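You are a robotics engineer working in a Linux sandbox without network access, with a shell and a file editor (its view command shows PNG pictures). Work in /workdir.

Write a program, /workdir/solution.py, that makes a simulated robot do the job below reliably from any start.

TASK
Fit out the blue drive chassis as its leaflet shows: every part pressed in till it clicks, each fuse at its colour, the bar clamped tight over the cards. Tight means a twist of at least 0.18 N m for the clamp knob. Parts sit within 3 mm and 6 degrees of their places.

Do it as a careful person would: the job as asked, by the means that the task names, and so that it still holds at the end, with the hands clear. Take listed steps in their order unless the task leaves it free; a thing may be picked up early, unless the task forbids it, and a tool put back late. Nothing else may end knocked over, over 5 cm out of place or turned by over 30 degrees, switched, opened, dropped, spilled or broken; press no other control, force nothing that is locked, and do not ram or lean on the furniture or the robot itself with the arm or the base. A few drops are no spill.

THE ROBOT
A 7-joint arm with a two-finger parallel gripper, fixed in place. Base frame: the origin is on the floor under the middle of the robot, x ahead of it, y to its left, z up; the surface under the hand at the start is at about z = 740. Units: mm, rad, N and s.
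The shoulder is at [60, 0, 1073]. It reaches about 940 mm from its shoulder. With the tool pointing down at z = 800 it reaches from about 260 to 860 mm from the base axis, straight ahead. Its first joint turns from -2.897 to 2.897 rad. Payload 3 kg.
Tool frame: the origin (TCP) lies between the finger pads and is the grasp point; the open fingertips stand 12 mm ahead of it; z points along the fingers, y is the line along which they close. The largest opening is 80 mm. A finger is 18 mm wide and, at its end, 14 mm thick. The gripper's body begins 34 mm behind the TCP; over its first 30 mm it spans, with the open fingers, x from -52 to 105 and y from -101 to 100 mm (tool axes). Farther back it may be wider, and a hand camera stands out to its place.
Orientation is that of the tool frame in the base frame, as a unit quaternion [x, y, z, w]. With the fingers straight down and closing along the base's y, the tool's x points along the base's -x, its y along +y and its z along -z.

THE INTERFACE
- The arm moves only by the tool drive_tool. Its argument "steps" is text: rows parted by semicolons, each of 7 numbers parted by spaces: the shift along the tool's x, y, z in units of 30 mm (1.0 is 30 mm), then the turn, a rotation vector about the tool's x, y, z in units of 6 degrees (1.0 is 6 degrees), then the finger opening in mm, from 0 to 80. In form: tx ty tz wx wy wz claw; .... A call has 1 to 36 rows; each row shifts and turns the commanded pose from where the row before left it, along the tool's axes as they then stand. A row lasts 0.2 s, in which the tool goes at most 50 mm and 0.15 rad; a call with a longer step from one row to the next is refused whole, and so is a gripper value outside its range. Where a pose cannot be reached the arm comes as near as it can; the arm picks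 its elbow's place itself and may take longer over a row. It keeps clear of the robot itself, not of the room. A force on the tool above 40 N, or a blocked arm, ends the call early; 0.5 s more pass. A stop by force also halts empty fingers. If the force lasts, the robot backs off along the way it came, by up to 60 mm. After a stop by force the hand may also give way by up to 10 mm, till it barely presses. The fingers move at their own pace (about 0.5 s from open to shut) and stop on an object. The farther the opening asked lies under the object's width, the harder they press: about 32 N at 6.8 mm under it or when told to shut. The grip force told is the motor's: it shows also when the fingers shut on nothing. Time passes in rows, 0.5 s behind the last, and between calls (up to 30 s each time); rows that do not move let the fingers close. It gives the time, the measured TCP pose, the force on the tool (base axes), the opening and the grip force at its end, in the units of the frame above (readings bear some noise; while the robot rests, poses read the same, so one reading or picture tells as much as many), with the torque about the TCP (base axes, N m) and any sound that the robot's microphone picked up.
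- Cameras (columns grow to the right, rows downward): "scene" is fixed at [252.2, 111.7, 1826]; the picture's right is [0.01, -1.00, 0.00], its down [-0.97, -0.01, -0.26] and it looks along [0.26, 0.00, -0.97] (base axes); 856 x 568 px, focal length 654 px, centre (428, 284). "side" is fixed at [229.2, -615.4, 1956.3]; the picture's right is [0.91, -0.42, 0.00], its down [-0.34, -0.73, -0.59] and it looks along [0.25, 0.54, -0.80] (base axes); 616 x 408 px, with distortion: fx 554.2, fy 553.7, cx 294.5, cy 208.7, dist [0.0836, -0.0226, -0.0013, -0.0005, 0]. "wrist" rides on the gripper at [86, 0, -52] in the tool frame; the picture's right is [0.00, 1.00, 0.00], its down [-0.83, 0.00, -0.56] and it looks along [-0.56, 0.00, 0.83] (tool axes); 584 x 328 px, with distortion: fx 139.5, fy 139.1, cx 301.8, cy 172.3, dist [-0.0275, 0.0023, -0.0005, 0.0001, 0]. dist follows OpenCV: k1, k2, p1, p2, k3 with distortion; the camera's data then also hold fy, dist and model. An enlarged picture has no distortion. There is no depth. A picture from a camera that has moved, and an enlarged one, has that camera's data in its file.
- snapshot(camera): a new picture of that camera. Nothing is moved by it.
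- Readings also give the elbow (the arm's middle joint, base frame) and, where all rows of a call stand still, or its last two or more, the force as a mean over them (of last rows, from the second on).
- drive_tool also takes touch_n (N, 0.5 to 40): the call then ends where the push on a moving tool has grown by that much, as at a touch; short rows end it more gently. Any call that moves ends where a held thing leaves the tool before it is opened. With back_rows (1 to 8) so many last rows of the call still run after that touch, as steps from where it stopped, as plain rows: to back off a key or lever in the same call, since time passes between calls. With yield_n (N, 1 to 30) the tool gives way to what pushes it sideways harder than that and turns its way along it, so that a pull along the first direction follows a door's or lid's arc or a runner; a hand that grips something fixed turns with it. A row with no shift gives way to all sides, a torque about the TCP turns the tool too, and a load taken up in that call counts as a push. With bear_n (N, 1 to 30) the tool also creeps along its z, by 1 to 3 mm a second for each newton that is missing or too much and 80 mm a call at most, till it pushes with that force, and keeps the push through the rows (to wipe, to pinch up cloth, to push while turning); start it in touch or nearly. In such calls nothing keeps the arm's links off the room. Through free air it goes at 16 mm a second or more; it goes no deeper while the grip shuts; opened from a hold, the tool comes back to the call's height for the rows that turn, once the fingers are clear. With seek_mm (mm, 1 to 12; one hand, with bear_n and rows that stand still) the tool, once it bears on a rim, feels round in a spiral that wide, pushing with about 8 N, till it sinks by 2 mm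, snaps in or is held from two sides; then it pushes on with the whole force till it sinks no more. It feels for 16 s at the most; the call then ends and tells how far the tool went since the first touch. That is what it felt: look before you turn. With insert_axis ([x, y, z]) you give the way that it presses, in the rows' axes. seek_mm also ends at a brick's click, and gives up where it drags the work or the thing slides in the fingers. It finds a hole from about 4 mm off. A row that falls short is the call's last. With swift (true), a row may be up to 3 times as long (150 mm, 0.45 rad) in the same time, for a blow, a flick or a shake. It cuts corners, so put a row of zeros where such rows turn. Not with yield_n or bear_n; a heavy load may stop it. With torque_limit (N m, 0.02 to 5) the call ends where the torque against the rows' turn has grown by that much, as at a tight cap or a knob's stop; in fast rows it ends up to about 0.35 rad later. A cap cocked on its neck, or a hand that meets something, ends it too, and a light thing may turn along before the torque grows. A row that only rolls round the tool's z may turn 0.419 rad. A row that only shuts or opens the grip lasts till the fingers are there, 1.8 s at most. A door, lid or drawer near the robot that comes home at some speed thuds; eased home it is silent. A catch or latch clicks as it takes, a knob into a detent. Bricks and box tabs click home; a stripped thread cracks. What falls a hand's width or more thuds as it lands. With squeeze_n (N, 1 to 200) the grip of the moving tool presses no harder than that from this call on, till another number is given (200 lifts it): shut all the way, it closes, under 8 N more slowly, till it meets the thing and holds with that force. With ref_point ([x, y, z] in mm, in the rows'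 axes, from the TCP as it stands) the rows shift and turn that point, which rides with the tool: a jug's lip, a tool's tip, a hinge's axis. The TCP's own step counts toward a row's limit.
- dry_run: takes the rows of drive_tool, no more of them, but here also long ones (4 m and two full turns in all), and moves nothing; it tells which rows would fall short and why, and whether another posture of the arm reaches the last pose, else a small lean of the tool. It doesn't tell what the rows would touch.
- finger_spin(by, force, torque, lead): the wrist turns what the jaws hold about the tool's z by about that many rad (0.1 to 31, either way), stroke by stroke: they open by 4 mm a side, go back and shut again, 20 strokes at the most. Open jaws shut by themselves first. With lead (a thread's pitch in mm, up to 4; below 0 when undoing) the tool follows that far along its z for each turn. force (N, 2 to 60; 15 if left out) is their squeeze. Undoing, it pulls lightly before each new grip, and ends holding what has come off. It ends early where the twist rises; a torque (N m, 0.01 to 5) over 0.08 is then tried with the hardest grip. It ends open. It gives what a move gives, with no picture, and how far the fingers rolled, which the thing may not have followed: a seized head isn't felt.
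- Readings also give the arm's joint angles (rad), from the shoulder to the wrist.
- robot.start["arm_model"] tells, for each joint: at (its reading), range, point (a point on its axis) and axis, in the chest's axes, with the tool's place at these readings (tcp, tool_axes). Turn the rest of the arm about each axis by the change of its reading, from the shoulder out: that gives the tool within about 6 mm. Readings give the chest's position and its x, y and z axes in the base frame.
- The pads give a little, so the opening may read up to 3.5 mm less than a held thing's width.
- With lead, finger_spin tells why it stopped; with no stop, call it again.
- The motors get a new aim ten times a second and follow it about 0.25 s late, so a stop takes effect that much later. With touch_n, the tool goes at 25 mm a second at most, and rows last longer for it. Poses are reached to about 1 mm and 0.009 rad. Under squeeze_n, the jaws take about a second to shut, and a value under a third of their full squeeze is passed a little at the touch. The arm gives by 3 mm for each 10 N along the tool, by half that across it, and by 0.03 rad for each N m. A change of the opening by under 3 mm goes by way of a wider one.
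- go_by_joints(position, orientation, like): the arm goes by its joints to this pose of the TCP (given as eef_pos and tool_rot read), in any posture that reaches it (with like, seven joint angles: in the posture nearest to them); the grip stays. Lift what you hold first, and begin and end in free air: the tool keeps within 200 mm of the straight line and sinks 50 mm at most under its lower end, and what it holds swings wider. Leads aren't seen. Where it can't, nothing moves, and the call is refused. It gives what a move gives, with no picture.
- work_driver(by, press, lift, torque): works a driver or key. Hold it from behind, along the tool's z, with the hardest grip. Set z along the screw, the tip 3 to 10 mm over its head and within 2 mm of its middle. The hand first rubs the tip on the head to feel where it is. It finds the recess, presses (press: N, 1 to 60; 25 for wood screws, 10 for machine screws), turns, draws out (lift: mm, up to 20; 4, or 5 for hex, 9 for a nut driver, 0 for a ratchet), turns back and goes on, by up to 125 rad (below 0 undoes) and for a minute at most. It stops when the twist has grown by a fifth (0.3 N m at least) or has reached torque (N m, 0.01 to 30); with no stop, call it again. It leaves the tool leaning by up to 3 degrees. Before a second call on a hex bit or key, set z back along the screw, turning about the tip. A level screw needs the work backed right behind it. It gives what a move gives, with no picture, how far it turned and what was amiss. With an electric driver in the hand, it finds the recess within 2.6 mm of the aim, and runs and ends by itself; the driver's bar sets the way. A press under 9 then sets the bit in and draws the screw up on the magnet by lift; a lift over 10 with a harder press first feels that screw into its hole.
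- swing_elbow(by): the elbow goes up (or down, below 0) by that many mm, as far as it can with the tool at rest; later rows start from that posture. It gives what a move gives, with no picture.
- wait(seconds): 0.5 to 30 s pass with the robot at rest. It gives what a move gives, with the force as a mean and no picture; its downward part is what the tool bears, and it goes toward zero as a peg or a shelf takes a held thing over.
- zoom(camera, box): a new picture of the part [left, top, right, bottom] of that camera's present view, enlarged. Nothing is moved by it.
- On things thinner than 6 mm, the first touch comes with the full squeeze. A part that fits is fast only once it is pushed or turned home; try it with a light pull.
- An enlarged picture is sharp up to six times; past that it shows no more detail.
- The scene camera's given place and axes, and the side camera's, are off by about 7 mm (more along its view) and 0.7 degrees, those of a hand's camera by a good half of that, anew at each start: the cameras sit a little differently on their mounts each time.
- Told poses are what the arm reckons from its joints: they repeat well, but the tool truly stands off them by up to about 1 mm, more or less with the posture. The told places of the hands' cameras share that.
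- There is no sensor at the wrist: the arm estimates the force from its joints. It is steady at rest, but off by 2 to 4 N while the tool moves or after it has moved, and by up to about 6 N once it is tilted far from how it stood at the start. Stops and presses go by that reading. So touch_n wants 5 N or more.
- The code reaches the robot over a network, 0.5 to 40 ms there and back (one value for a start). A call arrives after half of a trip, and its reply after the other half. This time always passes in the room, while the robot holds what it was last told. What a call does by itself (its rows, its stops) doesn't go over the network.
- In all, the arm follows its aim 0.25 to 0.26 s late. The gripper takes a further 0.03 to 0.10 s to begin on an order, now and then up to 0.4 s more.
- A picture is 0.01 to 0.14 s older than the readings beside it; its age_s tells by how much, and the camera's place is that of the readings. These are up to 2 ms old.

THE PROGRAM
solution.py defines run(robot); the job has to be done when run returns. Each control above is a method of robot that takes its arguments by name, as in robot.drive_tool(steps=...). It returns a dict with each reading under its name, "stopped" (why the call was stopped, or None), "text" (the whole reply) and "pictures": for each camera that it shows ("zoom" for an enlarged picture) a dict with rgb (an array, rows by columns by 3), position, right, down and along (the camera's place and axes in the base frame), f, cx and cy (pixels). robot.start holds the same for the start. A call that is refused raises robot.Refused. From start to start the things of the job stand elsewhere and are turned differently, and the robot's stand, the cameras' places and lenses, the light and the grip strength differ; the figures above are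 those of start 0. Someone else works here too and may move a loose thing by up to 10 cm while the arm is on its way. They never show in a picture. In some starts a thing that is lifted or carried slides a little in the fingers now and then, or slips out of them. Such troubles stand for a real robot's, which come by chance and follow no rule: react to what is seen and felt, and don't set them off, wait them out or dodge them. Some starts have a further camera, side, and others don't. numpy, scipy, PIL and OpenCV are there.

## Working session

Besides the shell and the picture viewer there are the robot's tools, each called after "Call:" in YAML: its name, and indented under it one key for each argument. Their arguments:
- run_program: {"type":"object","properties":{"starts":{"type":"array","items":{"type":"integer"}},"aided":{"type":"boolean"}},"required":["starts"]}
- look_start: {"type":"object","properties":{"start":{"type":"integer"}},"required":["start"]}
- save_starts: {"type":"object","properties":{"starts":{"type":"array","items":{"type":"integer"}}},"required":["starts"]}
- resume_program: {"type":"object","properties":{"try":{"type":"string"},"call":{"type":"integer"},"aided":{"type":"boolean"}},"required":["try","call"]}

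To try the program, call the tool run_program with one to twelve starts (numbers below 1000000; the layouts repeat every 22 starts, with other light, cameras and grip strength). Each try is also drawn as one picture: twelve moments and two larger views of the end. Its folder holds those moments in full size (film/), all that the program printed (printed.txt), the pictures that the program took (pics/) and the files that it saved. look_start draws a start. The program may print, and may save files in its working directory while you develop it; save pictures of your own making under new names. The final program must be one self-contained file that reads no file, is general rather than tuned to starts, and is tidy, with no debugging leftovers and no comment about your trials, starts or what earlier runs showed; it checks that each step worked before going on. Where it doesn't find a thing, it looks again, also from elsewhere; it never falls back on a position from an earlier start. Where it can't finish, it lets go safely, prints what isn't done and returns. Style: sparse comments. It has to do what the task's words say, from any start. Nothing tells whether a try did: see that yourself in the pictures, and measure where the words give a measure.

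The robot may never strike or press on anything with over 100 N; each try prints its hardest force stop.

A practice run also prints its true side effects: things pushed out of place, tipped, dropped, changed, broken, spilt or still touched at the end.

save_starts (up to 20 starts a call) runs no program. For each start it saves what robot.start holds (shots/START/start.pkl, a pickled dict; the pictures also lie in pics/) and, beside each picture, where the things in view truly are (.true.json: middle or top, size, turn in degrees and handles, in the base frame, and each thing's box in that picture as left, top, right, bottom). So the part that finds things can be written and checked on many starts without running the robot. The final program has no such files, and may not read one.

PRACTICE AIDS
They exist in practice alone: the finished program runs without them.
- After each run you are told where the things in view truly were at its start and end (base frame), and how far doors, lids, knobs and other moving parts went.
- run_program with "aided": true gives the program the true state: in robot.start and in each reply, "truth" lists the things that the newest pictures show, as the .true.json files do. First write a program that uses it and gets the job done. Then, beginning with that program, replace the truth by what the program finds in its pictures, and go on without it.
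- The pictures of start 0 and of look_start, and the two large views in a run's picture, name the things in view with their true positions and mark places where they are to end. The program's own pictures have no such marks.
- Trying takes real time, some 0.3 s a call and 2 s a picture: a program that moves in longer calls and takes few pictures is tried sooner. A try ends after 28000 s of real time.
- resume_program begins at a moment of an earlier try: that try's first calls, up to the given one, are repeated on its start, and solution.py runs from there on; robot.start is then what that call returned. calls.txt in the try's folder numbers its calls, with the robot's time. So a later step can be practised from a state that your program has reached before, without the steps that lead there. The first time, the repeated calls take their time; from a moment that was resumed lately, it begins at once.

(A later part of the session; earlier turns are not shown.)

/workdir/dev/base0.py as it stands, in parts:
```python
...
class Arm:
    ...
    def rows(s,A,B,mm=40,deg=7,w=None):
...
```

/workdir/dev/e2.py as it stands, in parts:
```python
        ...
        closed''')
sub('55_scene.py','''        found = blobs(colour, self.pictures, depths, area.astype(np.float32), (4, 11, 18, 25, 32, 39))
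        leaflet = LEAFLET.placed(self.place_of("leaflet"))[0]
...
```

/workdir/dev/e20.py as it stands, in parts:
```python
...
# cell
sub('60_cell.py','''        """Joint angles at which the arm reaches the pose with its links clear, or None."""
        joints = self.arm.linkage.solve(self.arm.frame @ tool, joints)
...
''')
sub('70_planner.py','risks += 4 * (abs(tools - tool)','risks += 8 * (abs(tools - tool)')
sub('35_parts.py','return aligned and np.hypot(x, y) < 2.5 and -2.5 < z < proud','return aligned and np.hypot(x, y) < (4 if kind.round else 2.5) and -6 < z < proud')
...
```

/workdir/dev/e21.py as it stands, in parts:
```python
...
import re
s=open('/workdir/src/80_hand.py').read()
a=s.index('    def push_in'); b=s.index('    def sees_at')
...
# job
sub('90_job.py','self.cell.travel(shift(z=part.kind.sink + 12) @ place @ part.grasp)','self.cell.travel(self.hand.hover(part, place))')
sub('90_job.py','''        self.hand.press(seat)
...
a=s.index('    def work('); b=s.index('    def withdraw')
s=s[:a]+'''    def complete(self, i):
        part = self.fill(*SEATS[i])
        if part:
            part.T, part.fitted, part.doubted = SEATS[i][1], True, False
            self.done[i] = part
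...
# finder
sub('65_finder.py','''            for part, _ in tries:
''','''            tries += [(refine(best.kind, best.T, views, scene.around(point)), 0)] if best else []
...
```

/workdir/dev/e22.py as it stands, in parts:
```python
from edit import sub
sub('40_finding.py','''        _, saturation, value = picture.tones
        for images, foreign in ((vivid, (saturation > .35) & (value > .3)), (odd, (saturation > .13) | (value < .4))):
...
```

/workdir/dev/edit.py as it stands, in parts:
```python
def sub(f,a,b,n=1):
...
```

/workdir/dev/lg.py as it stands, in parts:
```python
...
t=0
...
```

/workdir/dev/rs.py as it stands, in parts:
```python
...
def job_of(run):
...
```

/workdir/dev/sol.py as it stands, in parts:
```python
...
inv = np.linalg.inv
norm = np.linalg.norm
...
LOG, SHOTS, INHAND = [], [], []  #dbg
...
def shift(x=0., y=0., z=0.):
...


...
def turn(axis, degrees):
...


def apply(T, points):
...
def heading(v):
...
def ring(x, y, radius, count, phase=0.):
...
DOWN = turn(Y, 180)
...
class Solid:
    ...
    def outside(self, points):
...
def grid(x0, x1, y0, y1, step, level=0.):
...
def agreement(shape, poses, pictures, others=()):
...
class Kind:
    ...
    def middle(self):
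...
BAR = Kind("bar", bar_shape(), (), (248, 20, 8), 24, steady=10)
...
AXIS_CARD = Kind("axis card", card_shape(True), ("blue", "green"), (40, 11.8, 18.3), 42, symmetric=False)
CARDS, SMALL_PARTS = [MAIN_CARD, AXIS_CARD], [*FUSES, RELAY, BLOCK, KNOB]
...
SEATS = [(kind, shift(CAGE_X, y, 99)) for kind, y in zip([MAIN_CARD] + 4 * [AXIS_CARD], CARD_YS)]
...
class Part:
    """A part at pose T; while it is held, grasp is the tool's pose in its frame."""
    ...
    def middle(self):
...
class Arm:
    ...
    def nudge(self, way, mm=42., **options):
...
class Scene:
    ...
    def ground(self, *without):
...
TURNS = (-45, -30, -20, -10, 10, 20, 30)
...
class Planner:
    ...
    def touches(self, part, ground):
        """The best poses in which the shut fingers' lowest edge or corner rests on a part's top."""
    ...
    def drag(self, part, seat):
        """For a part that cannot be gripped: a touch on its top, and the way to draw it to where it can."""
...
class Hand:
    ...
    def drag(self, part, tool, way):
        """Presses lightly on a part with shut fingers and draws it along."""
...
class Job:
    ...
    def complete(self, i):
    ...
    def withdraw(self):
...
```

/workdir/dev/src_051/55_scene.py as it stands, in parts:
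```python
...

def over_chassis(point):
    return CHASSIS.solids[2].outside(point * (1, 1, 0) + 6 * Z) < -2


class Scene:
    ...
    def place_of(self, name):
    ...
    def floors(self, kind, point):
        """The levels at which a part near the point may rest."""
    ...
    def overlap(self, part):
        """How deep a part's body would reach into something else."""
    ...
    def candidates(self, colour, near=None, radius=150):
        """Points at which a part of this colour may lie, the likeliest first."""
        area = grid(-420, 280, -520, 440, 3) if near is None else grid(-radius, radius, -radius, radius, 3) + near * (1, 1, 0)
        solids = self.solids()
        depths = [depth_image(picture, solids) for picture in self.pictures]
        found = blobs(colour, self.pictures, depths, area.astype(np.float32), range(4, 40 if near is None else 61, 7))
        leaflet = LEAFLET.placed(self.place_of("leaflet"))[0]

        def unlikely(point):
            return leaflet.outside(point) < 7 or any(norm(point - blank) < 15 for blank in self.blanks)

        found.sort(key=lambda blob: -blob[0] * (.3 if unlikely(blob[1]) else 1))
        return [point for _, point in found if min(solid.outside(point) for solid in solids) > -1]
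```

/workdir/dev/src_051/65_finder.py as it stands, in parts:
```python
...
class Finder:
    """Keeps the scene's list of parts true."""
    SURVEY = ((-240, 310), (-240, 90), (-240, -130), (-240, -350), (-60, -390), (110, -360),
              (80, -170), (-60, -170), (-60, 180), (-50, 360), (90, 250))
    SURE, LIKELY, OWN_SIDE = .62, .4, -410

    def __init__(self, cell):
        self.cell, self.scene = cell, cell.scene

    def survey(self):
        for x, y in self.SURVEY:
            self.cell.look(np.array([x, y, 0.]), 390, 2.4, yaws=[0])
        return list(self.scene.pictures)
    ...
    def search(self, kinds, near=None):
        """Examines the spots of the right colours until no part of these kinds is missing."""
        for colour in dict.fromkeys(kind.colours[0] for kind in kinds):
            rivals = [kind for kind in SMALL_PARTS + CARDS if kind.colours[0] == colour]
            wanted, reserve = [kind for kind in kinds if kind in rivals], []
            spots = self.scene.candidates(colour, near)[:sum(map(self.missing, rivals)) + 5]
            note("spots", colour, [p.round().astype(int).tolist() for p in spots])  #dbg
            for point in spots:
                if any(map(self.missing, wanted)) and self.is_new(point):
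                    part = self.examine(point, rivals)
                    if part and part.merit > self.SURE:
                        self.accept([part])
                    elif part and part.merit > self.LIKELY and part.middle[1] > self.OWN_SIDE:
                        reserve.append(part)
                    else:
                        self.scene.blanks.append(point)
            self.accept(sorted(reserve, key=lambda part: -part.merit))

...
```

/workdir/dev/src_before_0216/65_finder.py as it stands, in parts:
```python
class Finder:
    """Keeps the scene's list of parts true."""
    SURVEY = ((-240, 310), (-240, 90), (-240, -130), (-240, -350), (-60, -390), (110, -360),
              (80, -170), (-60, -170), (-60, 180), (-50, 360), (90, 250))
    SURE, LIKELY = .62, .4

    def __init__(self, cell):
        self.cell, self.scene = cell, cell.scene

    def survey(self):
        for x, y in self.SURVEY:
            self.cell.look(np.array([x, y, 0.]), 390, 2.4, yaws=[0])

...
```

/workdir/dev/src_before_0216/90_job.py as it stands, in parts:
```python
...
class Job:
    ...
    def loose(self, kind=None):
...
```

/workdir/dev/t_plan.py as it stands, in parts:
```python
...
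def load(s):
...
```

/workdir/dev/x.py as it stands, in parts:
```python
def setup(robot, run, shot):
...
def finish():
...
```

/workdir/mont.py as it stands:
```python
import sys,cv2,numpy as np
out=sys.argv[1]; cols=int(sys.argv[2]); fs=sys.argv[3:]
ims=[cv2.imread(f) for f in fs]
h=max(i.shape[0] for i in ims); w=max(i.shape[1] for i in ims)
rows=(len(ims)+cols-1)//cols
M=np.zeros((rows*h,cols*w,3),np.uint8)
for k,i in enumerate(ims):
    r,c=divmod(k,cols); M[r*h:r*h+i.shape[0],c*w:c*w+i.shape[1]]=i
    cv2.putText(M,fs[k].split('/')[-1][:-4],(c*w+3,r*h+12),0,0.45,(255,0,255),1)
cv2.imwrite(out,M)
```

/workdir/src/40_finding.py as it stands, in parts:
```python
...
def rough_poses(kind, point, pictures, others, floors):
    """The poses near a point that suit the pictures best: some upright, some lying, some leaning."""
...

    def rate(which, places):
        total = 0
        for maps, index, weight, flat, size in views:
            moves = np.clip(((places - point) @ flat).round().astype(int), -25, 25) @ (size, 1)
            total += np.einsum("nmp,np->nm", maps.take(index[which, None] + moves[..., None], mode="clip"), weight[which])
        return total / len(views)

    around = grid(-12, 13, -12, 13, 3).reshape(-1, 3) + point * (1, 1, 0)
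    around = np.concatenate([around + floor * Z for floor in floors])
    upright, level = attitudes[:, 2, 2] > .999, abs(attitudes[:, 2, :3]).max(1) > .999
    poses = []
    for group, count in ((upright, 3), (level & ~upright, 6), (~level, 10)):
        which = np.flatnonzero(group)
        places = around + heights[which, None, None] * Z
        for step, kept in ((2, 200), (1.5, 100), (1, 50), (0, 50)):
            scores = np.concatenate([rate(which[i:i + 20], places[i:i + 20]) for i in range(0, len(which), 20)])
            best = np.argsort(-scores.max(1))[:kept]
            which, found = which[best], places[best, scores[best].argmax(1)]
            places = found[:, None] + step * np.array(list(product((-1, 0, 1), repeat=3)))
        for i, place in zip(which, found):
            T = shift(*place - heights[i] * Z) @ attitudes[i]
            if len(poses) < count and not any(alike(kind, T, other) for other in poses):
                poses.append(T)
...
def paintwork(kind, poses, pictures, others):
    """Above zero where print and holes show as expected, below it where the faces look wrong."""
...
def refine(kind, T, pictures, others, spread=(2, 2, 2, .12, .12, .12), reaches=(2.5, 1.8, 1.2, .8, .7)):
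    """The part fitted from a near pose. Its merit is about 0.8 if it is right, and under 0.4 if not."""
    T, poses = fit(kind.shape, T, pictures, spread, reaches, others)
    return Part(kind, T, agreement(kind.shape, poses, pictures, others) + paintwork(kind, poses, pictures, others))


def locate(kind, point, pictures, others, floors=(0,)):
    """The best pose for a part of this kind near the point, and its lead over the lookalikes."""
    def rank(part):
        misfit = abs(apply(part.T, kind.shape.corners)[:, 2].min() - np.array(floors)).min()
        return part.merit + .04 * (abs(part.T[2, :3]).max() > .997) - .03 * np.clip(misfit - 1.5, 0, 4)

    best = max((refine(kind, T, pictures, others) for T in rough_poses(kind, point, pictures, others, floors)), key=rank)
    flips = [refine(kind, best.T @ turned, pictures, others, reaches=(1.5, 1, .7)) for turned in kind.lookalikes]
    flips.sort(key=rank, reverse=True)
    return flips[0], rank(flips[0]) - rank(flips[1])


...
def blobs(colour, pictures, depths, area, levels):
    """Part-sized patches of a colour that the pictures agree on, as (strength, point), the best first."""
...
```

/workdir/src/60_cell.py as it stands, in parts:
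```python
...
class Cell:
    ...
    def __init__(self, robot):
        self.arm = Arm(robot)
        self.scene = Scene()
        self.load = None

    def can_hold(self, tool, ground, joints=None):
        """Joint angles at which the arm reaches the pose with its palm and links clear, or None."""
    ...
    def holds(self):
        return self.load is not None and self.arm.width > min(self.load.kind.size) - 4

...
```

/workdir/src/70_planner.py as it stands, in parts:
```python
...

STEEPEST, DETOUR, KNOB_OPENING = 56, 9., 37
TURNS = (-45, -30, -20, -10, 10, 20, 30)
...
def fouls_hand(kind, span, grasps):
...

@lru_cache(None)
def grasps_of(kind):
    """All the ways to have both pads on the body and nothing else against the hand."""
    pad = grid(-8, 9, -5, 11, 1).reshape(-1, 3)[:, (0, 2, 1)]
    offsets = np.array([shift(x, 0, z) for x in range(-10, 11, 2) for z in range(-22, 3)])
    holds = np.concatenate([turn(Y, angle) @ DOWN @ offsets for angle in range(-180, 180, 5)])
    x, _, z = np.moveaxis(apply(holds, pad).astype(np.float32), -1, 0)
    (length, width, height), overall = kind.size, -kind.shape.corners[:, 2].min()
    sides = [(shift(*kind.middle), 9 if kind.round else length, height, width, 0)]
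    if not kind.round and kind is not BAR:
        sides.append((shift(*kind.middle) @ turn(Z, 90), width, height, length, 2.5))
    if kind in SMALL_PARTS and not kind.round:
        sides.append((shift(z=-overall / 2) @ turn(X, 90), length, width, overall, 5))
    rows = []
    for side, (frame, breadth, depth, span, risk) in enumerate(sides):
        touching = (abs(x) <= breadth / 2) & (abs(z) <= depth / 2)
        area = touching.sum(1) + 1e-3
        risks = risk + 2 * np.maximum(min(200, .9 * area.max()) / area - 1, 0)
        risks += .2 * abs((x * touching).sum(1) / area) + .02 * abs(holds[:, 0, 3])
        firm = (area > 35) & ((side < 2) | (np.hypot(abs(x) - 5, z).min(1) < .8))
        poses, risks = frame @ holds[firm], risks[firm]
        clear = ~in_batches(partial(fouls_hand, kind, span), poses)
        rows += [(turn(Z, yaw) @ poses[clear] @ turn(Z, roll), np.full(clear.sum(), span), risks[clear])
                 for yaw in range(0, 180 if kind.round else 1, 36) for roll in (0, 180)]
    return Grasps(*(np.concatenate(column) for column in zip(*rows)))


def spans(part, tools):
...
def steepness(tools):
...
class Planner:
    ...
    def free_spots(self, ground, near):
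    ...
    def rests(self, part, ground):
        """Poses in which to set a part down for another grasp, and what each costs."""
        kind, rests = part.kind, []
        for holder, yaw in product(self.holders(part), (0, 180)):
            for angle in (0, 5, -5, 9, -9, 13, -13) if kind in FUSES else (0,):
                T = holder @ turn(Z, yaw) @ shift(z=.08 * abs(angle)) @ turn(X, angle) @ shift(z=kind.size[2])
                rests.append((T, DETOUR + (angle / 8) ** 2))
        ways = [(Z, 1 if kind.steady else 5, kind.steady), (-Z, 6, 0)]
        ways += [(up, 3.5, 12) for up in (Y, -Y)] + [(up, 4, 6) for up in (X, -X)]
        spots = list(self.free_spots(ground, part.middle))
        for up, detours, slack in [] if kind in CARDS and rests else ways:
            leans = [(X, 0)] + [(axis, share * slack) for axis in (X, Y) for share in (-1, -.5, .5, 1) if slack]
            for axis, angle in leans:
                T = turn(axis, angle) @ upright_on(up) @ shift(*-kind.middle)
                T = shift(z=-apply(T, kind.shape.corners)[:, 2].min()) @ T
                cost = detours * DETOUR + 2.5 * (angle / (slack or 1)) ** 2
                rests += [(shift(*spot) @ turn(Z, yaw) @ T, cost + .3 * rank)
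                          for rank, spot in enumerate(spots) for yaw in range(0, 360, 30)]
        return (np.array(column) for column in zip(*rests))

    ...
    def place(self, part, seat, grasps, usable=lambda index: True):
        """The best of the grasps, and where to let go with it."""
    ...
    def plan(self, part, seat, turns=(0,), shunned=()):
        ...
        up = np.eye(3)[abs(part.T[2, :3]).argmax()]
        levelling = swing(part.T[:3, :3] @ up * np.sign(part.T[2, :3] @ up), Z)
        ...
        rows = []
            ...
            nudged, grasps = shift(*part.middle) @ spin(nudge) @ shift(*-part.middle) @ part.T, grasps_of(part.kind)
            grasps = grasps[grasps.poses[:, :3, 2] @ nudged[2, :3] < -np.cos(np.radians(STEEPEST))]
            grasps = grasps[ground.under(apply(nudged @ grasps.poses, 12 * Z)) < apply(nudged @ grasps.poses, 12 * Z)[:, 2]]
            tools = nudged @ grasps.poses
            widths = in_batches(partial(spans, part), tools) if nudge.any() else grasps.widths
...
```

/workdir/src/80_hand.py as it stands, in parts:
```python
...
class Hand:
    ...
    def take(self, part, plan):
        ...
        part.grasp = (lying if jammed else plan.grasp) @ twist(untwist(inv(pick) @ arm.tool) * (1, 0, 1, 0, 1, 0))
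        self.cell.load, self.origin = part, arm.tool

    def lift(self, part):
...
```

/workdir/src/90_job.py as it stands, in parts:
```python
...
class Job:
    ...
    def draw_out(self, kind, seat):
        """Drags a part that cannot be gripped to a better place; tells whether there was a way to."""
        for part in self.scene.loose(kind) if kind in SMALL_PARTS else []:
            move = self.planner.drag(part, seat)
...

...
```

```bash
cd /workdir/dev; cat edit.py; cat > e1.py <<'E'
from edit import sub
sub('40_finding.py','''    around = grid(-12, 13, -12, 13, 3).reshape(-1, 3) + point * (1, 1, 0)
    around = np.concatenate([around + floor * Z for floor in floors])
''','''    around = grid(-12, 13, -12, 13, 3).reshape(-1, 3) + point * (1, 1, 0)
    levels = heights[:, None] + floors
    if kind in CARDS:
        # A card is large enough to lie propped up at any height.
        levels = np.maximum(heights[:, None], point[2] + np.array([-10, 0, 10]))
''')
sub('40_finding.py','''        places = around + heights[which, None, None] * Z
''','''        places = (around + levels[which, :, None, None] * Z).reshape(len(which), -1, 3)
''')
sub('40_finding.py','''    return Part(kind, T, agreement(kind.shape, poses, pictures, others) + paintwork(kind, poses, pictures, others))
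''','''    painted = paintwork(kind, poses, pictures, others) * (.4 if kind in CARDS else 1)
    return Part(kind, T, agreement(kind.shape, poses, pictures, others) + painted)
''')
sub('40_finding.py','''    best = max((refine(kind, T, pictures, others) for T in rough_poses(kind, point, pictures, others, floors)), key=rank)
''','''    wide = ((6, 6, 6, .2, .2, .2), (8, 6, 4, 3, 2, 1.2, .8)) if kind in CARDS else ()
    guesses = rough_poses(kind, point, pictures, others, floors)
    best = max((refine(kind, T, pictures, others, *wide) for T in guesses), key=rank)
''')
sub('55_scene.py','''        found = blobs(colour, self.pictures, depths, area.astype(np.float32), range(4, 40 if near is None else 61, 7))
''','''        highest = 96 if colour in ("red", "blue") else 40 if near is None else 61
        found = blobs(colour, self.pictures, depths, area.astype(np.float32), range(4, highest, 7))
''')
sub('70_planner.py','''                 for yaw in range(0, 180 if kind.round else 1, 36) for roll in (0, 180)]
    return Grasps''','''                 for yaw in range(0, 180 if kind.round else 1, 36) for roll in (0, 180)]
    if kind in CARDS:
        rows.append(board_grasps(kind))
    return Grasps''')
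sub('70_planner.py','''@lru_cache(None)
def grasps_of(kind):''','''def board_grasps(kind):
    """Holds on the faces of the board, for a fallen card whose handle is out of reach."""
    ways = product(range(-30, 31, 10), (-38, -53, -68), range(0, 360, 10), (0, 180))
    poses = np.array([shift(x, 0, z) @ turn(Y, angle) @ DOWN @ turn(Z, roll) for x, z, angle, roll in ways])
    poses = poses[~fouls_hand(kind, BOARD_SPAN, poses) & (apply(inv(poses), kind.shape.corners)[..., 2].min(1) > -32)]
    return poses, np.full(len(poses), BOARD_SPAN), 14 + .05 * norm(poses[:, :3, 3] + 40 * Z, axis=1)


@lru_cache(None)
def grasps_of(kind):''')
sub('70_planner.py','STEEPEST, DETOUR, KNOB_OPENING = 56, 9., 37','STEEPEST, DETOUR, KNOB_OPENING, BOARD_SPAN = 56, 9., 37, 3.')
sub('70_planner.py','''        spots = list(self.free_spots(ground, part.middle))
        for up, detours, slack in [] if kind in CARDS and rests else ways:
''','''        if kind in CARDS:
            # Left leaning on any of its edges, a card falls flat.
            ways = [((x, y, z), 3 if y < 0 else 3.2, 0) for x, z in ring(0, 0, 1, 4) for y in (-.8, .8)]
        spots = list(self.free_spots(ground, part.middle))
        for up, detours, slack in ways:
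''')
sub('70_planner.py','''            grasps = grasps[grasps.poses[:, :3, 2] @ nudged[2, :3] < -np.cos(np.radians(STEEPEST))]
''','''            grasps = grasps[grasps.poses[:, :3, 2] @ nudged[2, :3] < -np.cos(np.radians(STEEPEST))]
            grasps = grasps[grasps.widths > BOARD_SPAN * nudge.any()]
''')
sub('60_cell.py','''        self.load = None

    def can_hold''','''        self.load, self.least_width = None, 0.

    def can_hold''')
sub('60_cell.py','self.arm.width > min(self.load.kind.size) - 4','self.arm.width > self.least_width')
sub('80_hand.py','''        self.cell.load, self.origin = part, arm.tool
''','''        self.cell.load, self.cell.least_width = part, min(min(part.kind.size) - 4, plan.span - 2.4)
        self.origin = arm.tool
''')
E
python3 e1.py; cd ..; ./build.sh dev; cd dev; cat > c3.py <<'E'
from rs import *
job,st,P=job_of('051_start114'); sc=job.scene; kind=AXIS_CARD
for point,idx in (([39.37,289.01,100.92],(70,71,72)),([60.37,157.01,13.],(77,79,78)),([57.37,175.01,17.55],(77,79,78)),([102.37,139.01,40.05],(80,82,81)),([60.37,199.01,11.65],(79,78,81)),([-89.63,151.01,24.38],(83,84,85)),([42.37,157.01,24.81],(77,79,78)),([33,-439,29],(101,103,102)),([52.5,315,80],(70,71,72))):
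    point=np.array(point,float); t=time.time()
    p,l=locate(kind,point,[P[i] for i in idx],sc.around(point),sc.floors(kind,point)); print(point,p.T[2,:3],p.middle,heading(p.T[:3,0]).round(),round(p.merit,2),round(l,2),round(sc.overlap(p),1),round(time.time()-t,1))
sc.pictures=P[70:77]; t=time.time(); print([p.round() for p in sc.candidates('blue',np.array([39.,289,100]))],time.time()-t)
sc.pictures=P[90:101]; t=time.time(); print([p.round() for p in sc.candidates('blue')],time.time()-t)
card=Part(kind,np.load('c1.npy'),.7); sc.parts.append(card); t=time.time()
plan=job.planner.plan(card,SEATS[4][1]); print(plan and (plan.cost,plan.home,plan.span,plan.opening,plan.grasp[:3,3],steepness(plan.pick),plan.place[2,:3],plan.place[:3,3],steepness(plan.place@plan.grasp)),time.time()-t)
for yaw in (0,90,180,270):
  for side in (90,-90):
    T=turn(Z,yaw)@turn(X,side)@turn(X,4 if side<0 else 8); T=shift(-220,100,-apply(T,kind.shape.corners)[:,2].min())@T; card.T=T; t=time.time()
    plan=job.planner.plan(card,SEATS[4][1]); print(yaw,side,T[2,:3],plan and (round(plan.cost,1),plan.home,plan.span,plan.opening,plan.grasp[:3,3],steepness(plan.pick).round(),plan.place[2,:3],plan.place[:3,3],steepness(plan.place@plan.grasp).round()),round(time.time()-t,1))
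E
python3 c3.py
```

```text
def sub(f,a,b,n=1):
    f='/workdir/src/'+f; s=open(f).read(); assert s.count(a)>=1,(f,a); assert n!=1 or s.count(a)==1,(f,a,s.count(a)); open(f,'w').write(s.replace(a,b))
2674 solution.py
[ 39.37 289.01 100.92] [ 0.05 -0.07  1.  ] [ 52.   310.86  92.8 ] 144.0 0.15 0.01 -82.3 1.9
[ 60.37 157.01  13.  ] [ 0.01 -0.01 -1.  ] [ 65.12 169.87   8.33] 92.0 0.2 0.0 1.0 2.0
[ 57.37 175.01  17.55] [-0.01  0.   -1.  ] [ 64.73 184.56   8.52] 95.0 0.38 0.12 0.9 1.8
[102.37 139.01  40.05] [0.01 0.04 1.  ] [ 85.44 126.11  73.69] 118.0 0.03 0.01 -14.2 1.8
[ 60.37 199.01  11.65] [ 0.    0.01 -1.  ] [ 64.44 190.81   8.81] 96.0 0.62 0.13 0.4 1.7
[-89.63 151.01  24.38] [-0.89 -0.46  0.01] [-85.98 133.39  36.44] 84.0 0.09 0.0 1.3 1.8
[ 42.37 157.01  24.81] [-0.03 -0.07 -1.  ] [ 30.88 144.28  14.19] 180.0 0.45 0.07 6.0 1.7
[  33. -439.   29.] [ 1.   -0.04  0.03] [  28.86 -440.8    41.07] -40.0 0.17 0.0 -4.0 1.5
[ 52.5 315.   80. ] [-0.    0.06  1.  ] [ 52.96 314.97  79.87] -29.0 0.77 0.05 -70.4 1.5
[array([ 57., 313.,  77.]), array([ 42., 322.,  79.]), array([ 60., 157.,  14.]), array([ 72., 304.,  73.]), array([ 57., 175.,  18.]), array([102., 139.,  40.]), array([ 63., 193.,   9.]), array([-90., 151.,  27.]), array([ 57., 331.,  62.]), array([ 72., 322.,  60.]), array([ 42., 304.,  90.]), array([ 42., 157.,  25.])] 0.28571224212646484
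[array([  30., -433.,   60.]), array([  48., -433.,   57.]), array([  39., -448.,   56.]), array([  63., -442.,   40.]), array([  27., -508.,   60.]), array([ 60., 158.,  13.]), array([  60., -160.,   22.]), array([  54., -457.,   51.]), array([  78., -160.,   31.]), array([  39., -466.,   57.]), array([  54., -475.,   51.]), array([  42., -520.,   55.]), array([  27., -490.,   66.]), array([  90., -145.,   65.]), array([ 57., 203.,  17.]), array([ 102., -115.,   42.]), array([  45., -490.,   54.]), array([  63., -490.,   39.]), array([102., -97.,  42.]), array([  69., -466.,   32.]), array([ 60., 176.,  13.]), array([  21., -448.,   66.]), array([114., -67.,  11.]), array([-33., 146.,  31.]), array([  87., -127.,   76.]), array([114., -49.,  11.]), array([ 45., 167.,  43.]), array([ -48., -151.,   40.]), array([  39., -418.,   76.]), array([ 45., 149.,  42.]), array([ 99., -79.,  48.]), array([99., 74., 48.]), array([ 105., -133.,   36.]), array([-54., 146.,  29.]), array([ -84., -151.,   33.]), array([  87., -106.,   76.]), array([-90., 149.,  26.]), array([ 90., 137.,  53.]), array([96., 92., 48.]), array([114., -31.,   9.]), array([ 93., 119.,  51.]), array([ 96., -37.,  54.]), array([ -30., -151.,   27.]), array([99., -1., 50.]), array([75., 95., 80.]), array([  69., -508.,   29.]), array([  21., -418.,   80.]), array([-15., 149.,  35.]), array([-72., 149.,  28.]), array([ -12., -151.,   26.]), array([ 75., 113.,  76.]), array([  42., -157.,   46.]), array([  51., -175.,   54.]), array([  63., -424.,   51.]), array([   6., -154.,   32.]), array([  69., -175.,   52.]), array([ 72., 143.,  62.]), array([-96.,  32.,  26.]), array([108., 110.,  30.]), array([144.,  23.,  51.]), array([117., -88.,   7.]), array([ 117., -106.,    8.])] 1.2236111164093018
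(np.float64(44.44199050697971), False, np.float64(3.0), np.float64(15.0), array([ 10.,   0., -68.]), np.float64(0.24619046157226876), array([-0.  , -0.62, -0.78]), array([-240.  , -175.72,    3.69]), np.float64(38.65980825431632)) 0.7676088809967041
0 90 [ 0.    0.99 -0.14] (np.float64(21.4), False, np.float64(40.0), np.float64(48.0), array([ 0.  ,  9.71, -3.61]), np.float64(40.0), array([0., 0., 1.]), array([ 53.96, 317.42,  90.  ]), np.float64(50.0)) 0.3
0 -90 [ 0.   -1.    0.07] (np.float64(18.6), False, np.float64(40.0), np.float64(46.0), array([-0.  , -8.95, -4.25]), np.float64(36.0), array([0., 0., 1.]), array([ 53.96, 317.42,  90.  ]), np.float64(50.0)) 0.4
90 90 [ 0.    0.99 -0.14] (np.float64(21.7), False, np.float64(40.0), np.float64(52.000000000000036), array([ 0.  ,  8.68, -0.63]), np.float64(35.0), array([0., 0., 1.]), array([ 39.42, 291.18,  90.  ]), np.float64(55.0)) 0.3
90 -90 [ 0.   -1.    0.07] (np.float64(18.4), False, np.float64(40.0), np.float64(52.0), array([-0.  , -9.34, -5.05]), np.float64(31.0), array([0., 0., 1.]), array([ 53.96, 317.42,  90.  ]), np.float64(55.0)) 0.6
180 90 [ 0.    0.99 -0.14] (np.float64(19.6), False, np.float64(40.0), np.float64(46.00000000000006), array([ 0.  ,  6.89, -3.36]), np.float64(40.0), array([0., 0., 1.]), array([ 39.42, 291.18,  90.  ]), np.float64(50.0)) 0.3
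180 -90 [ 0.   -1.    0.07] (np.float64(21.2), False, np.float64(40.0), np.float64(46.0), array([-0.  , -9.83, -2.27]), np.float64(31.0), array([0., 0., 1.]), array([ 39.42, 291.18,  90.  ]), np.float64(55.0)) 0.4
270 90 [ 0.    0.99 -0.14] (np.float64(34.1), False, np.float64(40.0), np.float64(52.0), array([ 0.  ,  8.89, -8.13]), np.float64(12.0), array([-0.  ,  0.62, -0.78]), array([-224.28,  260.  ,    3.69]), np.float64(31.0)) 0.5
270 -90 [ 0.   -1.    0.07] (np.float64(19.6), False, np.float64(40.0), np.float64(52.0), array([-0.  , -9.34, -5.05]), np.float64(31.0), array([0., 0., 1.]), array([ 53.96, 317.42,  90.  ]), np.float64(55.0)) 0.3
```

```bash
cd /workdir/dev; cat > e2.py <<'E'
from edit import sub
sub('55_scene.py','''        highest = 96 if colour in ("red", "blue") else 40 if near is None else 61
        found = blobs(colour, self.pictures, depths, area.astype(np.float32), range(4, highest, 7))
''','''        handle = colour in ("red", "blue")
        levels = range(4, 96 if handle else 40 if near is None else 61, 7)
        found = blobs(colour, self.pictures, depths, area.astype(np.float32), levels)
''')
sub('55_scene.py','''            return leaflet.outside(point) < 7 or any(norm(point - blank) < 15 for blank in self.blanks)
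''','''            astray = leaflet.outside(point) < 7 or handle and point[1] < OWN_SIDE
            return astray or any(norm(point - blank) < 15 for blank in self.blanks)
''')
sub('55_scene.py','''def over_chassis(point):''','''OWN_SIDE = -410


def over_chassis(point):''')
sub('65_finder.py','SURE, LIKELY, OWN_SIDE = .62, .4, -410','SURE, LIKELY = .62, .4')
sub('65_finder.py','self.OWN_SIDE','OWN_SIDE')
E
python3 e2.py; ls ../shots | tr '\n' ' '; cat > x1.py <<'E'


def run(robot):
    job, arm, sc = setup(robot, '051_start114', 114)
    job.tray_home = sc.place_of('tray')
    sc.parts.remove(job.done.pop(3))
    rack = sc.place_of('rack')
    sc.parts.append(Part(AXIS_CARD, shift(52.96, 314.97, 79.87) @ turn(Z, -29) @ shift(z=9.15), .7, doubted=True))
    sc.parts.append(Part(AXIS_CARD, shift(39.37, 289.01, 100.92) @ turn(Z, -29) @ shift(z=9.15), .7, doubted=True))
    try:
        job.complete(3)
        job.complete(4)
        job.withdraw()
    except Exception: traceback.print_exc()
    pickle.dump(dict(frame=job.arm.frame, lens=job.arm.lens, mount=job.arm.mount, shots=SHOTS, inhand=INHAND, clutter=job.scene.clutter[::4, ::4], fix={k: v[1] for k, v in job.scene.fixtures.items()}, parts=[(p.kind.name, p.T, p.merit) for p in job.scene.parts]), open("state.pkl", "wb"))
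    finish()
E
cat x_end.py x1.py > x.py; cd ..; ./build.sh dev dev/x.py
```

```text
0 1 10 11 12 13 14 15 16 17 18 19 2 20 21 22 23 24 25 26 27 28 29 3 30 31 32 33 34 35 36 37 38 39 4 5 6 68 7 73 8 9 2719 solution.py
```

Call:
save_starts:
  starts: [114]

```text
shots/114: start.pkl, pics/000_scene.true.json, pics/000_wrist.true.json, pics/000_side.true.json
```

Call:
resume_program:
  try: "051_start114"
  call: 252

```text
start 114: the program ran to its end; ended at 425 s after 47 calls; force stops 0; side effects: none; picture: runs/053_start114/film.png
truly, at the start (base frame, mm): retaining bar middle [537.0, 170.0, 756.0], turned -94.0 degrees; main card middle [732.0, 389.0, 788.0], turned -119.0 degrees; axis card middle [760.0, 440.0, 788.0], turned -119.0 degrees; axis card middle [702.0, 335.0, 788.0], turned -119.0 degrees; axis card middle [745.0, 413.0, 788.0], turned -119.0 degrees; axis card middle [716.0, 361.0, 788.0], turned -119.0 degrees; yellow fuse middle [610.0, -140.0, 763.0], turned -90.0 degrees; green fuse middle [610.0, -186.0, 763.0], turned -90.0 degrees; orange fuse middle [550.0, -35.0, 744.0], turned 151.0 degrees; relay middle [587.0, -264.0, 758.0], turned 16.0 degrees; relay middle [486.0, -191.0, 758.0], turned -116.0 degrees; terminal block middle [768.0, -249.0, 754.0], turned 137.0 degrees; terminal block middle [742.0, -45.0, 755.0], turned 108.0 degrees; terminal block middle [646.0, -44.0, 754.0], turned -1.0 degrees; terminal block middle [449.0, 67.0, 754.0], turned -54.0 degrees; clamp knob middle [604.0, 442.0, 748.0], turned 80.0 degrees
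truly, at the end (base frame, mm): retaining bar middle [537.0, 170.0, 756.0], turned -94.0 degrees; main card middle [750.0, 190.0, 797.0], turned -90.0 degrees; axis card middle [750.0, 91.0, 797.0], turned -90.0 degrees; axis card middle [750.0, 123.0, 797.0], turned -90.0 degrees; axis card middle [767.0, 329.0, 759.0], turned 151.0 degrees; axis card middle [750.0, 155.0, 797.0], turned -90.0 degrees; yellow fuse middle [610.0, -140.0, 763.0], turned -90.0 degrees; green fuse middle [610.0, -186.0, 763.0], turned -90.0 degrees; orange fuse middle [550.0, -35.0, 744.0], turned 151.0 degrees; relay middle [587.0, -264.0, 758.0], turned 16.0 degrees; relay middle [486.0, -191.0, 758.0], turned -116.0 degrees; terminal block middle [768.0, -249.0, 754.0], turned 137.0 degrees; terminal block middle [742.0, -45.0, 755.0], turned 108.0 degrees; terminal block middle [646.0, -44.0, 754.0], turned -1.0 degrees; terminal block middle [449.0, 67.0, 754.0], turned -54.0 degrees; clamp knob middle [604.0, 442.0, 748.0], turned 80.0 degrees
# found axis card [ 52.8  315.03  80.37] up [0.   0.05 1.  ] yaw -28.93 merit 0.76
# found axis card [ 85.32 187.09   8.91] up [-0.02  0.93 -0.37] yaw 58.0 merit 0.75
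# plan axis card [ 52.8  315.03  80.37] cost 4.39 home True tilt 15.34 opening 23.8 [-0.14  0.   -0.9 ]
# DONE axis card 8.44
```

```bash
cd /workdir; python3 dev/lg.py 053_start114 0 4800 n | cut -c1-220; ls runs/053_start114/pics | wc -l; python3 mont.py pics/a.png 4 $(ls runs/053_start114/pics/*zoom.png | head -12)
```

```text
370 # confirm axis card [52.96 314.97 79.87] 0.76
370 # found axis card [52.8 315.03 80.37] up [0. 0.05 1.] yaw -28.93 merit 0.76
370 # confirm axis card [39.37 289.01 100.92] -0.17
370 # examine [39.37 289.01 100.92] [('axis card', -0.08, 0.0)] [0, 1, 2]
383 # spots blue [[54, 313, 90], [90, 193, 13], [81, 178, 16], [78, 160, 22], [69, 304, 88], [-81, 154, 21]]
390 # examine [90.37 193.01 12.92] [('axis card', 0.75, 0.07)] [7, 8, 1]
390 # found axis card [85.32 187.09 8.91] up [-0.02 0.93 -0.37] yaw 58.0 merit 0.75
390 # plan axis card [52.8 315.03 80.37] cost 4.39 home True tilt 15.34 opening 23.8 [-0.14 0. -0.9]
396 # sight 9 axis card [0.68 -1.05 -0.06 0.28 -0.41 0.15] 156 0.93
403 # in hand 10 axis card [-0.1 -0.03 -0.21 0.21 -0.66 -0.34] merit 0.66 moved 1.17
403 # deliver 2.41 True [41.5 -32. 99.] 0.0 14.14
407 # in hand 11 axis card [0.99 0.18 4.17 -0.31 -0.37 -0.1] merit 0.59 moved 4.6
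407 # deliver 1.9 True [41.5 -32. 99.] 0.0 13.77
409 # in hand 12 axis card [-0.01 0.12 0.03 -0.06 -0.09 -0.19] merit 0.71 moved 0.31
409 # chassis [0.12 -0.32 -0.16 0.03 0.01 0.01] 0.73
419 # pushed to 1.27 False
420 # sought to 0.07 True
422 # DONE axis card 8.44
26
```

View /workdir/pics/a.png

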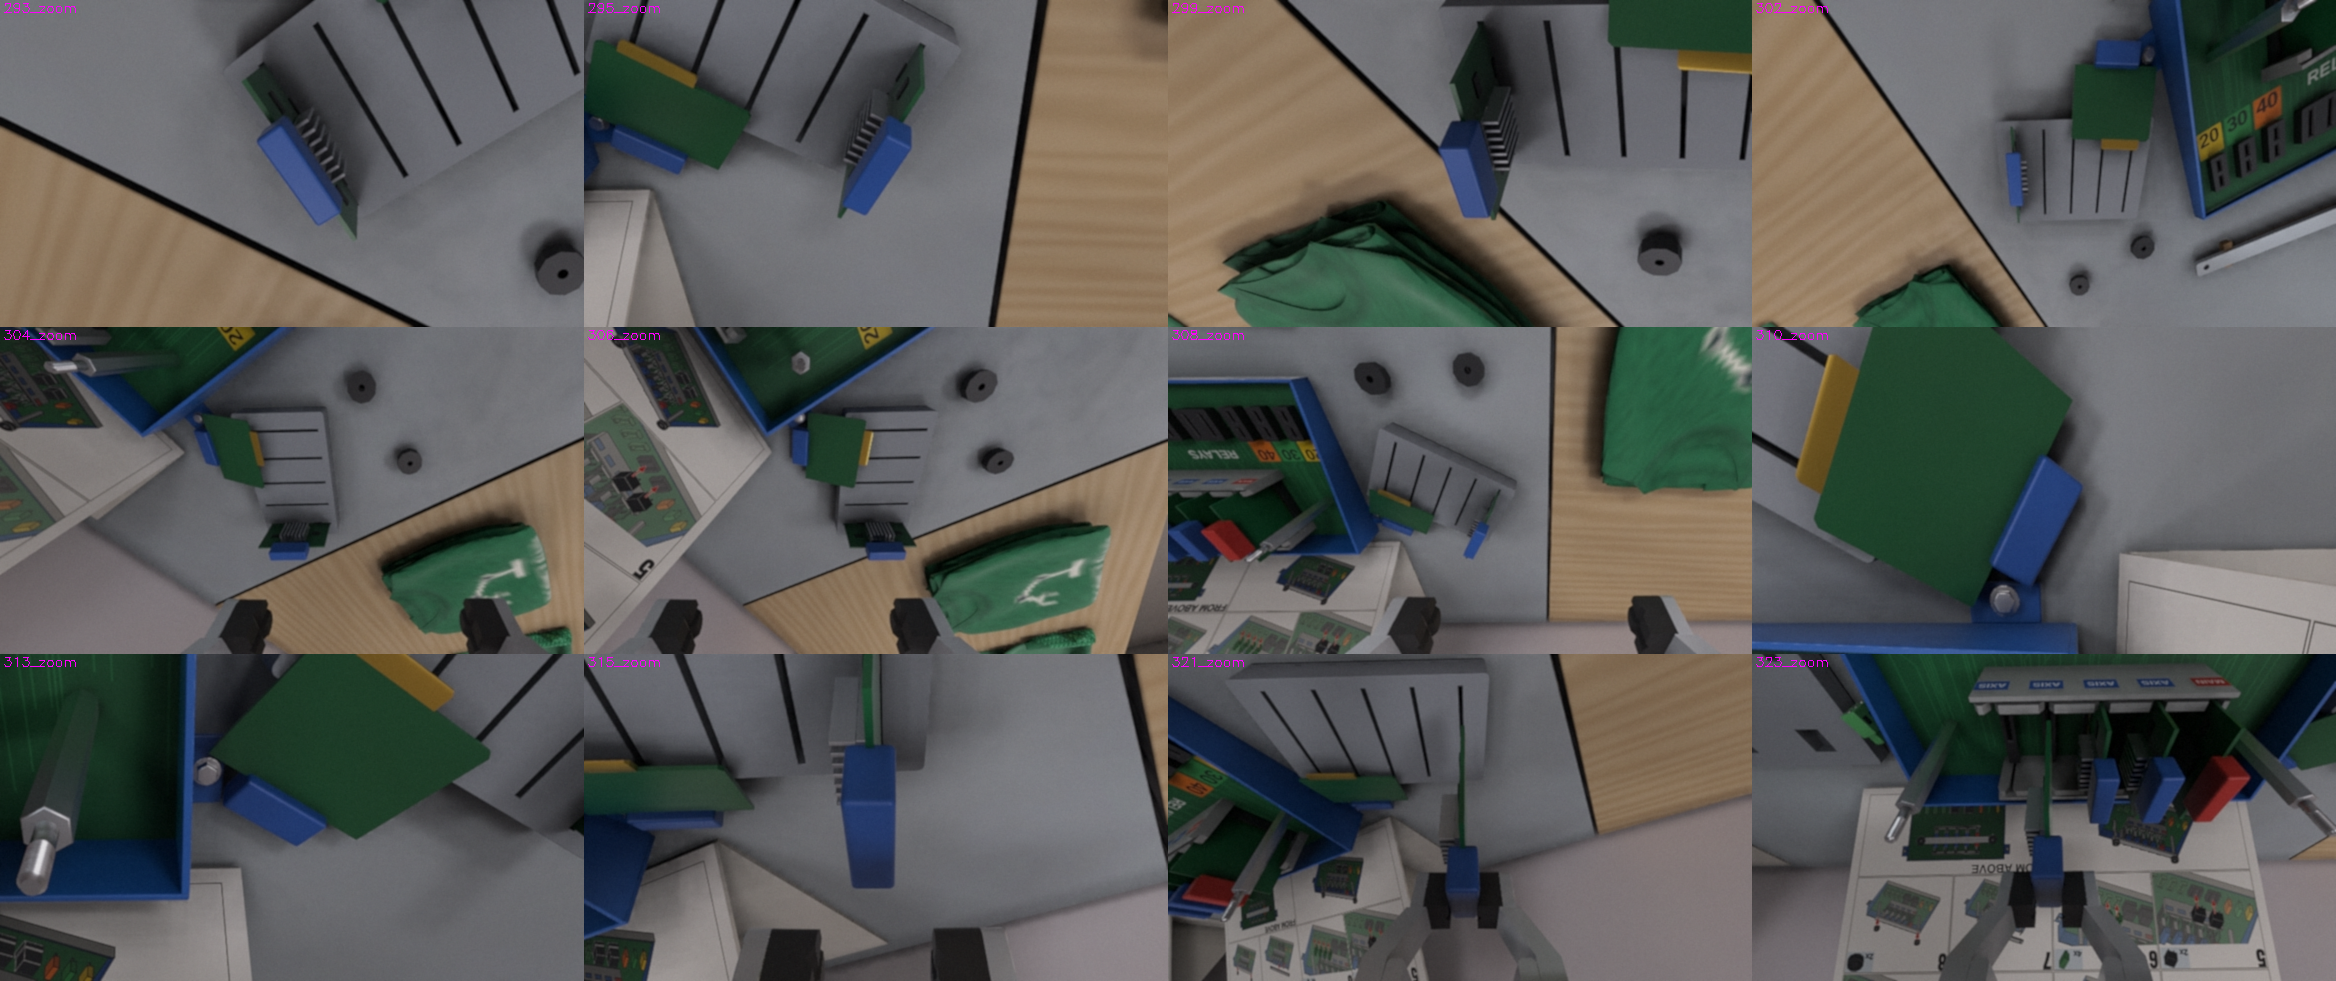

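```bash
cd /workdir/dev; cat > c4.py <<'E'
from rs import *
import sol
job,st,P=job_of('053_start114'); sc=job.scene; kind=AXIS_CARD
card=[p for p in sc.parts if p.kind is kind and p.middle[2]<30][0]
t=time.time(); print(job.planner.plan(card,SEATS[4][1],(0,*TURNS)),time.time()-t)
print(card.levels.min(), len(job.planner.touches(card,sc.ground(card))))
m=job.planner.drag(card,SEATS[4][1]); print(m and (steepness(m[0]),m[1]),time.time()-t); print('\n'.join(sol.LOG))
g=sc.ground(); h=g.height[520-50:520+220,720+100:720+380]
cv2.imwrite('/workdir/pics/a.png',cv2.resize(cv2.applyColorMap(np.clip(h*2.5,0,255).astype(np.uint8)[::-1,::-1],cv2.COLORMAP_TURBO),None,fx=3,fy=3))
E
python3 c4.py
```

```text
None 0.4560520648956299
-0.3630155492453033 0
None 1.0052869319915771
```

View /workdir/pics/a.png

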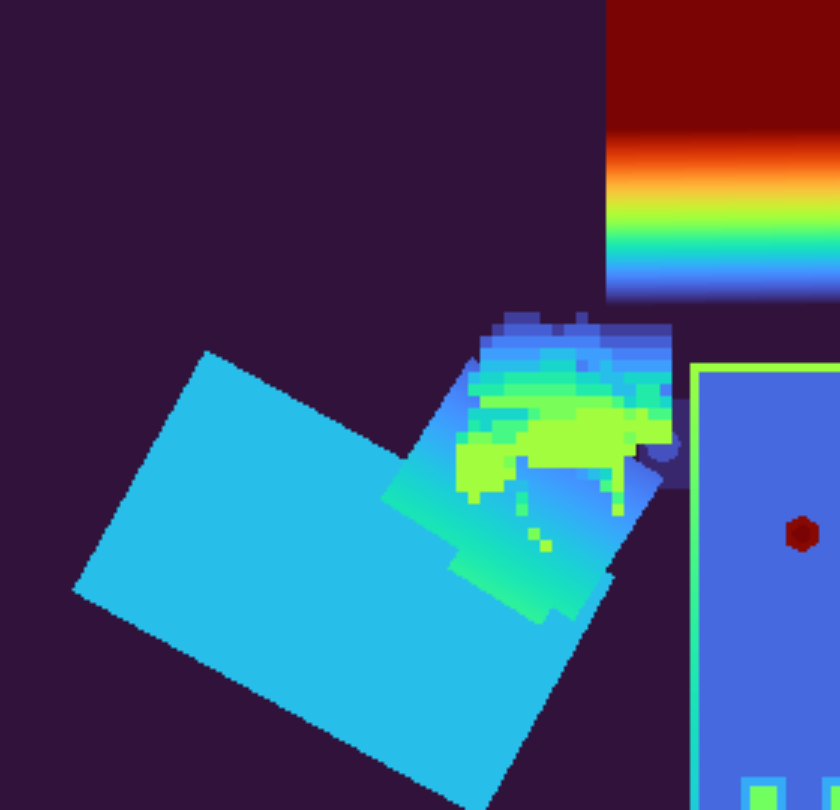

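```bash
cd /workdir/dev; sed -i 's/^card=\[p/sc.clutter[520+20:520+100,720+150:720+260]=0\ncard=[p/' c4.py; python3 c4.py
```

```text
None 0.591930627822876
-0.3630155492453033 56
(np.float64(29.99999999999997), array([-11.97,  32.89,   0.  ])) 4.628191947937012
# drag option [ 0. 20.  0.] 3.97 43.08
# drag option [-3.47 19.7   0.  ] 2.6 49.08
# drag option [-6.84 18.79  0.  ] 2.07 50.4
# drag option [-10.    17.32   0.  ] 1.94 47.63
# drag option [-12.86  15.32   0.  ] 1.94 44.39
# drag option [-15.32  12.86   0.  ] 1.94 42.26
# drag option [-17.32  10.     0.  ] 1.94 41.89
# drag option [-18.79   6.84   0.  ] 1.94 40.03
# drag option [-19.7    3.47   0.  ] 1.94 38.25
# drag option [-20.   0.   0.] 1.94 45.03
# drag option [-19.7   -3.47   0.  ] 1.94 None
# drag option [-18.79  -6.84   0.  ] 3.4 None
# drag option [ 0. 35.  0.] 11.31 36.4
# drag option [-6.08 34.47  0.  ] 3.74 35.15
# drag option [-11.97  32.89   0.  ] 2.47 34.66
# drag option [-17.5   30.31   0.  ] 2.77 35.06
# drag option [-35.   0.   0.] 2.73 44.61
# drag option [-34.47  -6.08   0.  ] 3.4 48.73
# drag option [ 0. 55.  0.] 11.31 37.53
```

```bash
cd /workdir/dev; python3 - <<'E'
from edit import sub
sub('90_job.py','for part in self.scene.loose(kind) if kind in SMALL_PARTS else []:','for part in self.scene.loose(kind) if kind is not BAR else []:')
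E
sed -i 's/^    rack = sc.place_of(.rack.)/    sc.clutter[520+20:520+100,720+150:720+260]=0/' x1.py; cat x_end.py x1.py > x.py; cd ..; ./build.sh dev dev/x.py
```

```text
2719 solution.py
```

Call:
resume_program:
  try: "051_start114"
  call: 252

```text
start 114: the program ran to its end; ended at 596 s after 162 calls; force stops 0; side effects: none; picture: runs/054_start114/film.png
truly, at the start (base frame, mm): retaining bar middle [537.0, 170.0, 756.0], turned -94.0 degrees; main card middle [732.0, 389.0, 788.0], turned -119.0 degrees; axis card middle [760.0, 440.0, 788.0], turned -119.0 degrees; axis card middle [702.0, 335.0, 788.0], turned -119.0 degrees; axis card middle [745.0, 413.0, 788.0], turned -119.0 degrees; axis card middle [716.0, 361.0, 788.0], turned -119.0 degrees; yellow fuse middle [610.0, -140.0, 763.0], turned -90.0 degrees; green fuse middle [610.0, -186.0, 763.0], turned -90.0 degrees; orange fuse middle [550.0, -35.0, 744.0], turned 151.0 degrees; relay middle [587.0, -264.0, 758.0], turned 16.0 degrees; relay middle [486.0, -191.0, 758.0], turned -116.0 degrees; terminal block middle [768.0, -249.0, 754.0], turned 137.0 degrees; terminal block middle [742.0, -45.0, 755.0], turned 108.0 degrees; terminal block middle [646.0, -44.0, 754.0], turned -1.0 degrees; terminal block middle [449.0, 67.0, 754.0], turned -54.0 degrees; clamp knob middle [604.0, 442.0, 748.0], turned 80.0 degrees
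truly, at the end (base frame, mm): retaining bar middle [537.0, 170.0, 756.0], turned -94.0 degrees; main card middle [750.0, 190.0, 797.0], turned -90.0 degrees; axis card middle [750.0, 90.0, 797.0], turned -90.0 degrees; axis card middle [750.0, 123.0, 797.0], turned -90.0 degrees; axis card middle [811.0, 556.0, 747.0], turned 57.0 degrees; axis card middle [750.0, 155.0, 797.0], turned -90.0 degrees; yellow fuse middle [610.0, -140.0, 763.0], turned -90.0 degrees; green fuse middle [610.0, -186.0, 763.0], turned -90.0 degrees; orange fuse middle [550.0, -35.0, 744.0], turned 151.0 degrees; relay middle [587.0, -264.0, 758.0], turned 16.0 degrees; relay middle [486.0, -191.0, 758.0], turned -116.0 degrees; terminal block middle [768.0, -249.0, 754.0], turned 137.0 degrees; terminal block middle [742.0, -45.0, 755.0], turned 108.0 degrees; terminal block middle [646.0, -44.0, 754.0], turned -1.0 degrees; terminal block middle [449.0, 67.0, 754.0], turned -54.0 degrees; clamp knob middle [604.0, 442.0, 748.0], turned 80.0 degrees
# found axis card [ 52.84 315.15  80.46] up [0.   0.05 1.  ] yaw -28.98 merit 0.77
# found axis card [ 84.87 187.39   9.23] up [-0.02  0.93 -0.36] yaw 57.91 merit 0.68
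# plan axis card [ 52.84 315.15  80.46] cost 4.44 home True tilt 15.35 opening 23.8 [-0.14  0.   -0.9 ]
# DONE axis card 5.39
# drag axis card [ 84.87 187.39   9.23] (np.float64(24.99999999999997), array([-11.97,  32.89,   0.  ]))
# found axis card [ 76.78 213.29   8.6 ] up [ 0.    0.92 -0.4 ] yaw 59.75 merit 0.76
# plan axis card [ 76.78 213.29   8.6 ] cost 37.63 home False tilt 21.61 opening 46.0 [ 0.    7.78 -8.44]
# found axis card [-218.32  280.19   10.47] up [ 0.    1.   -0.01] yaw 0.8 merit 0.85
# plan axis card [-218.32  280.19   10.47] cost 15.98 home False tilt 40.29 opening 52.0 [ 0.    6.13 -4.01]
# found axis card [ 85.57 403.12   6.34] up [-0.   -1.    0.08] yaw 146.94 merit 0.75
# drag axis card [ 85.57 403.12   6.34] None
```

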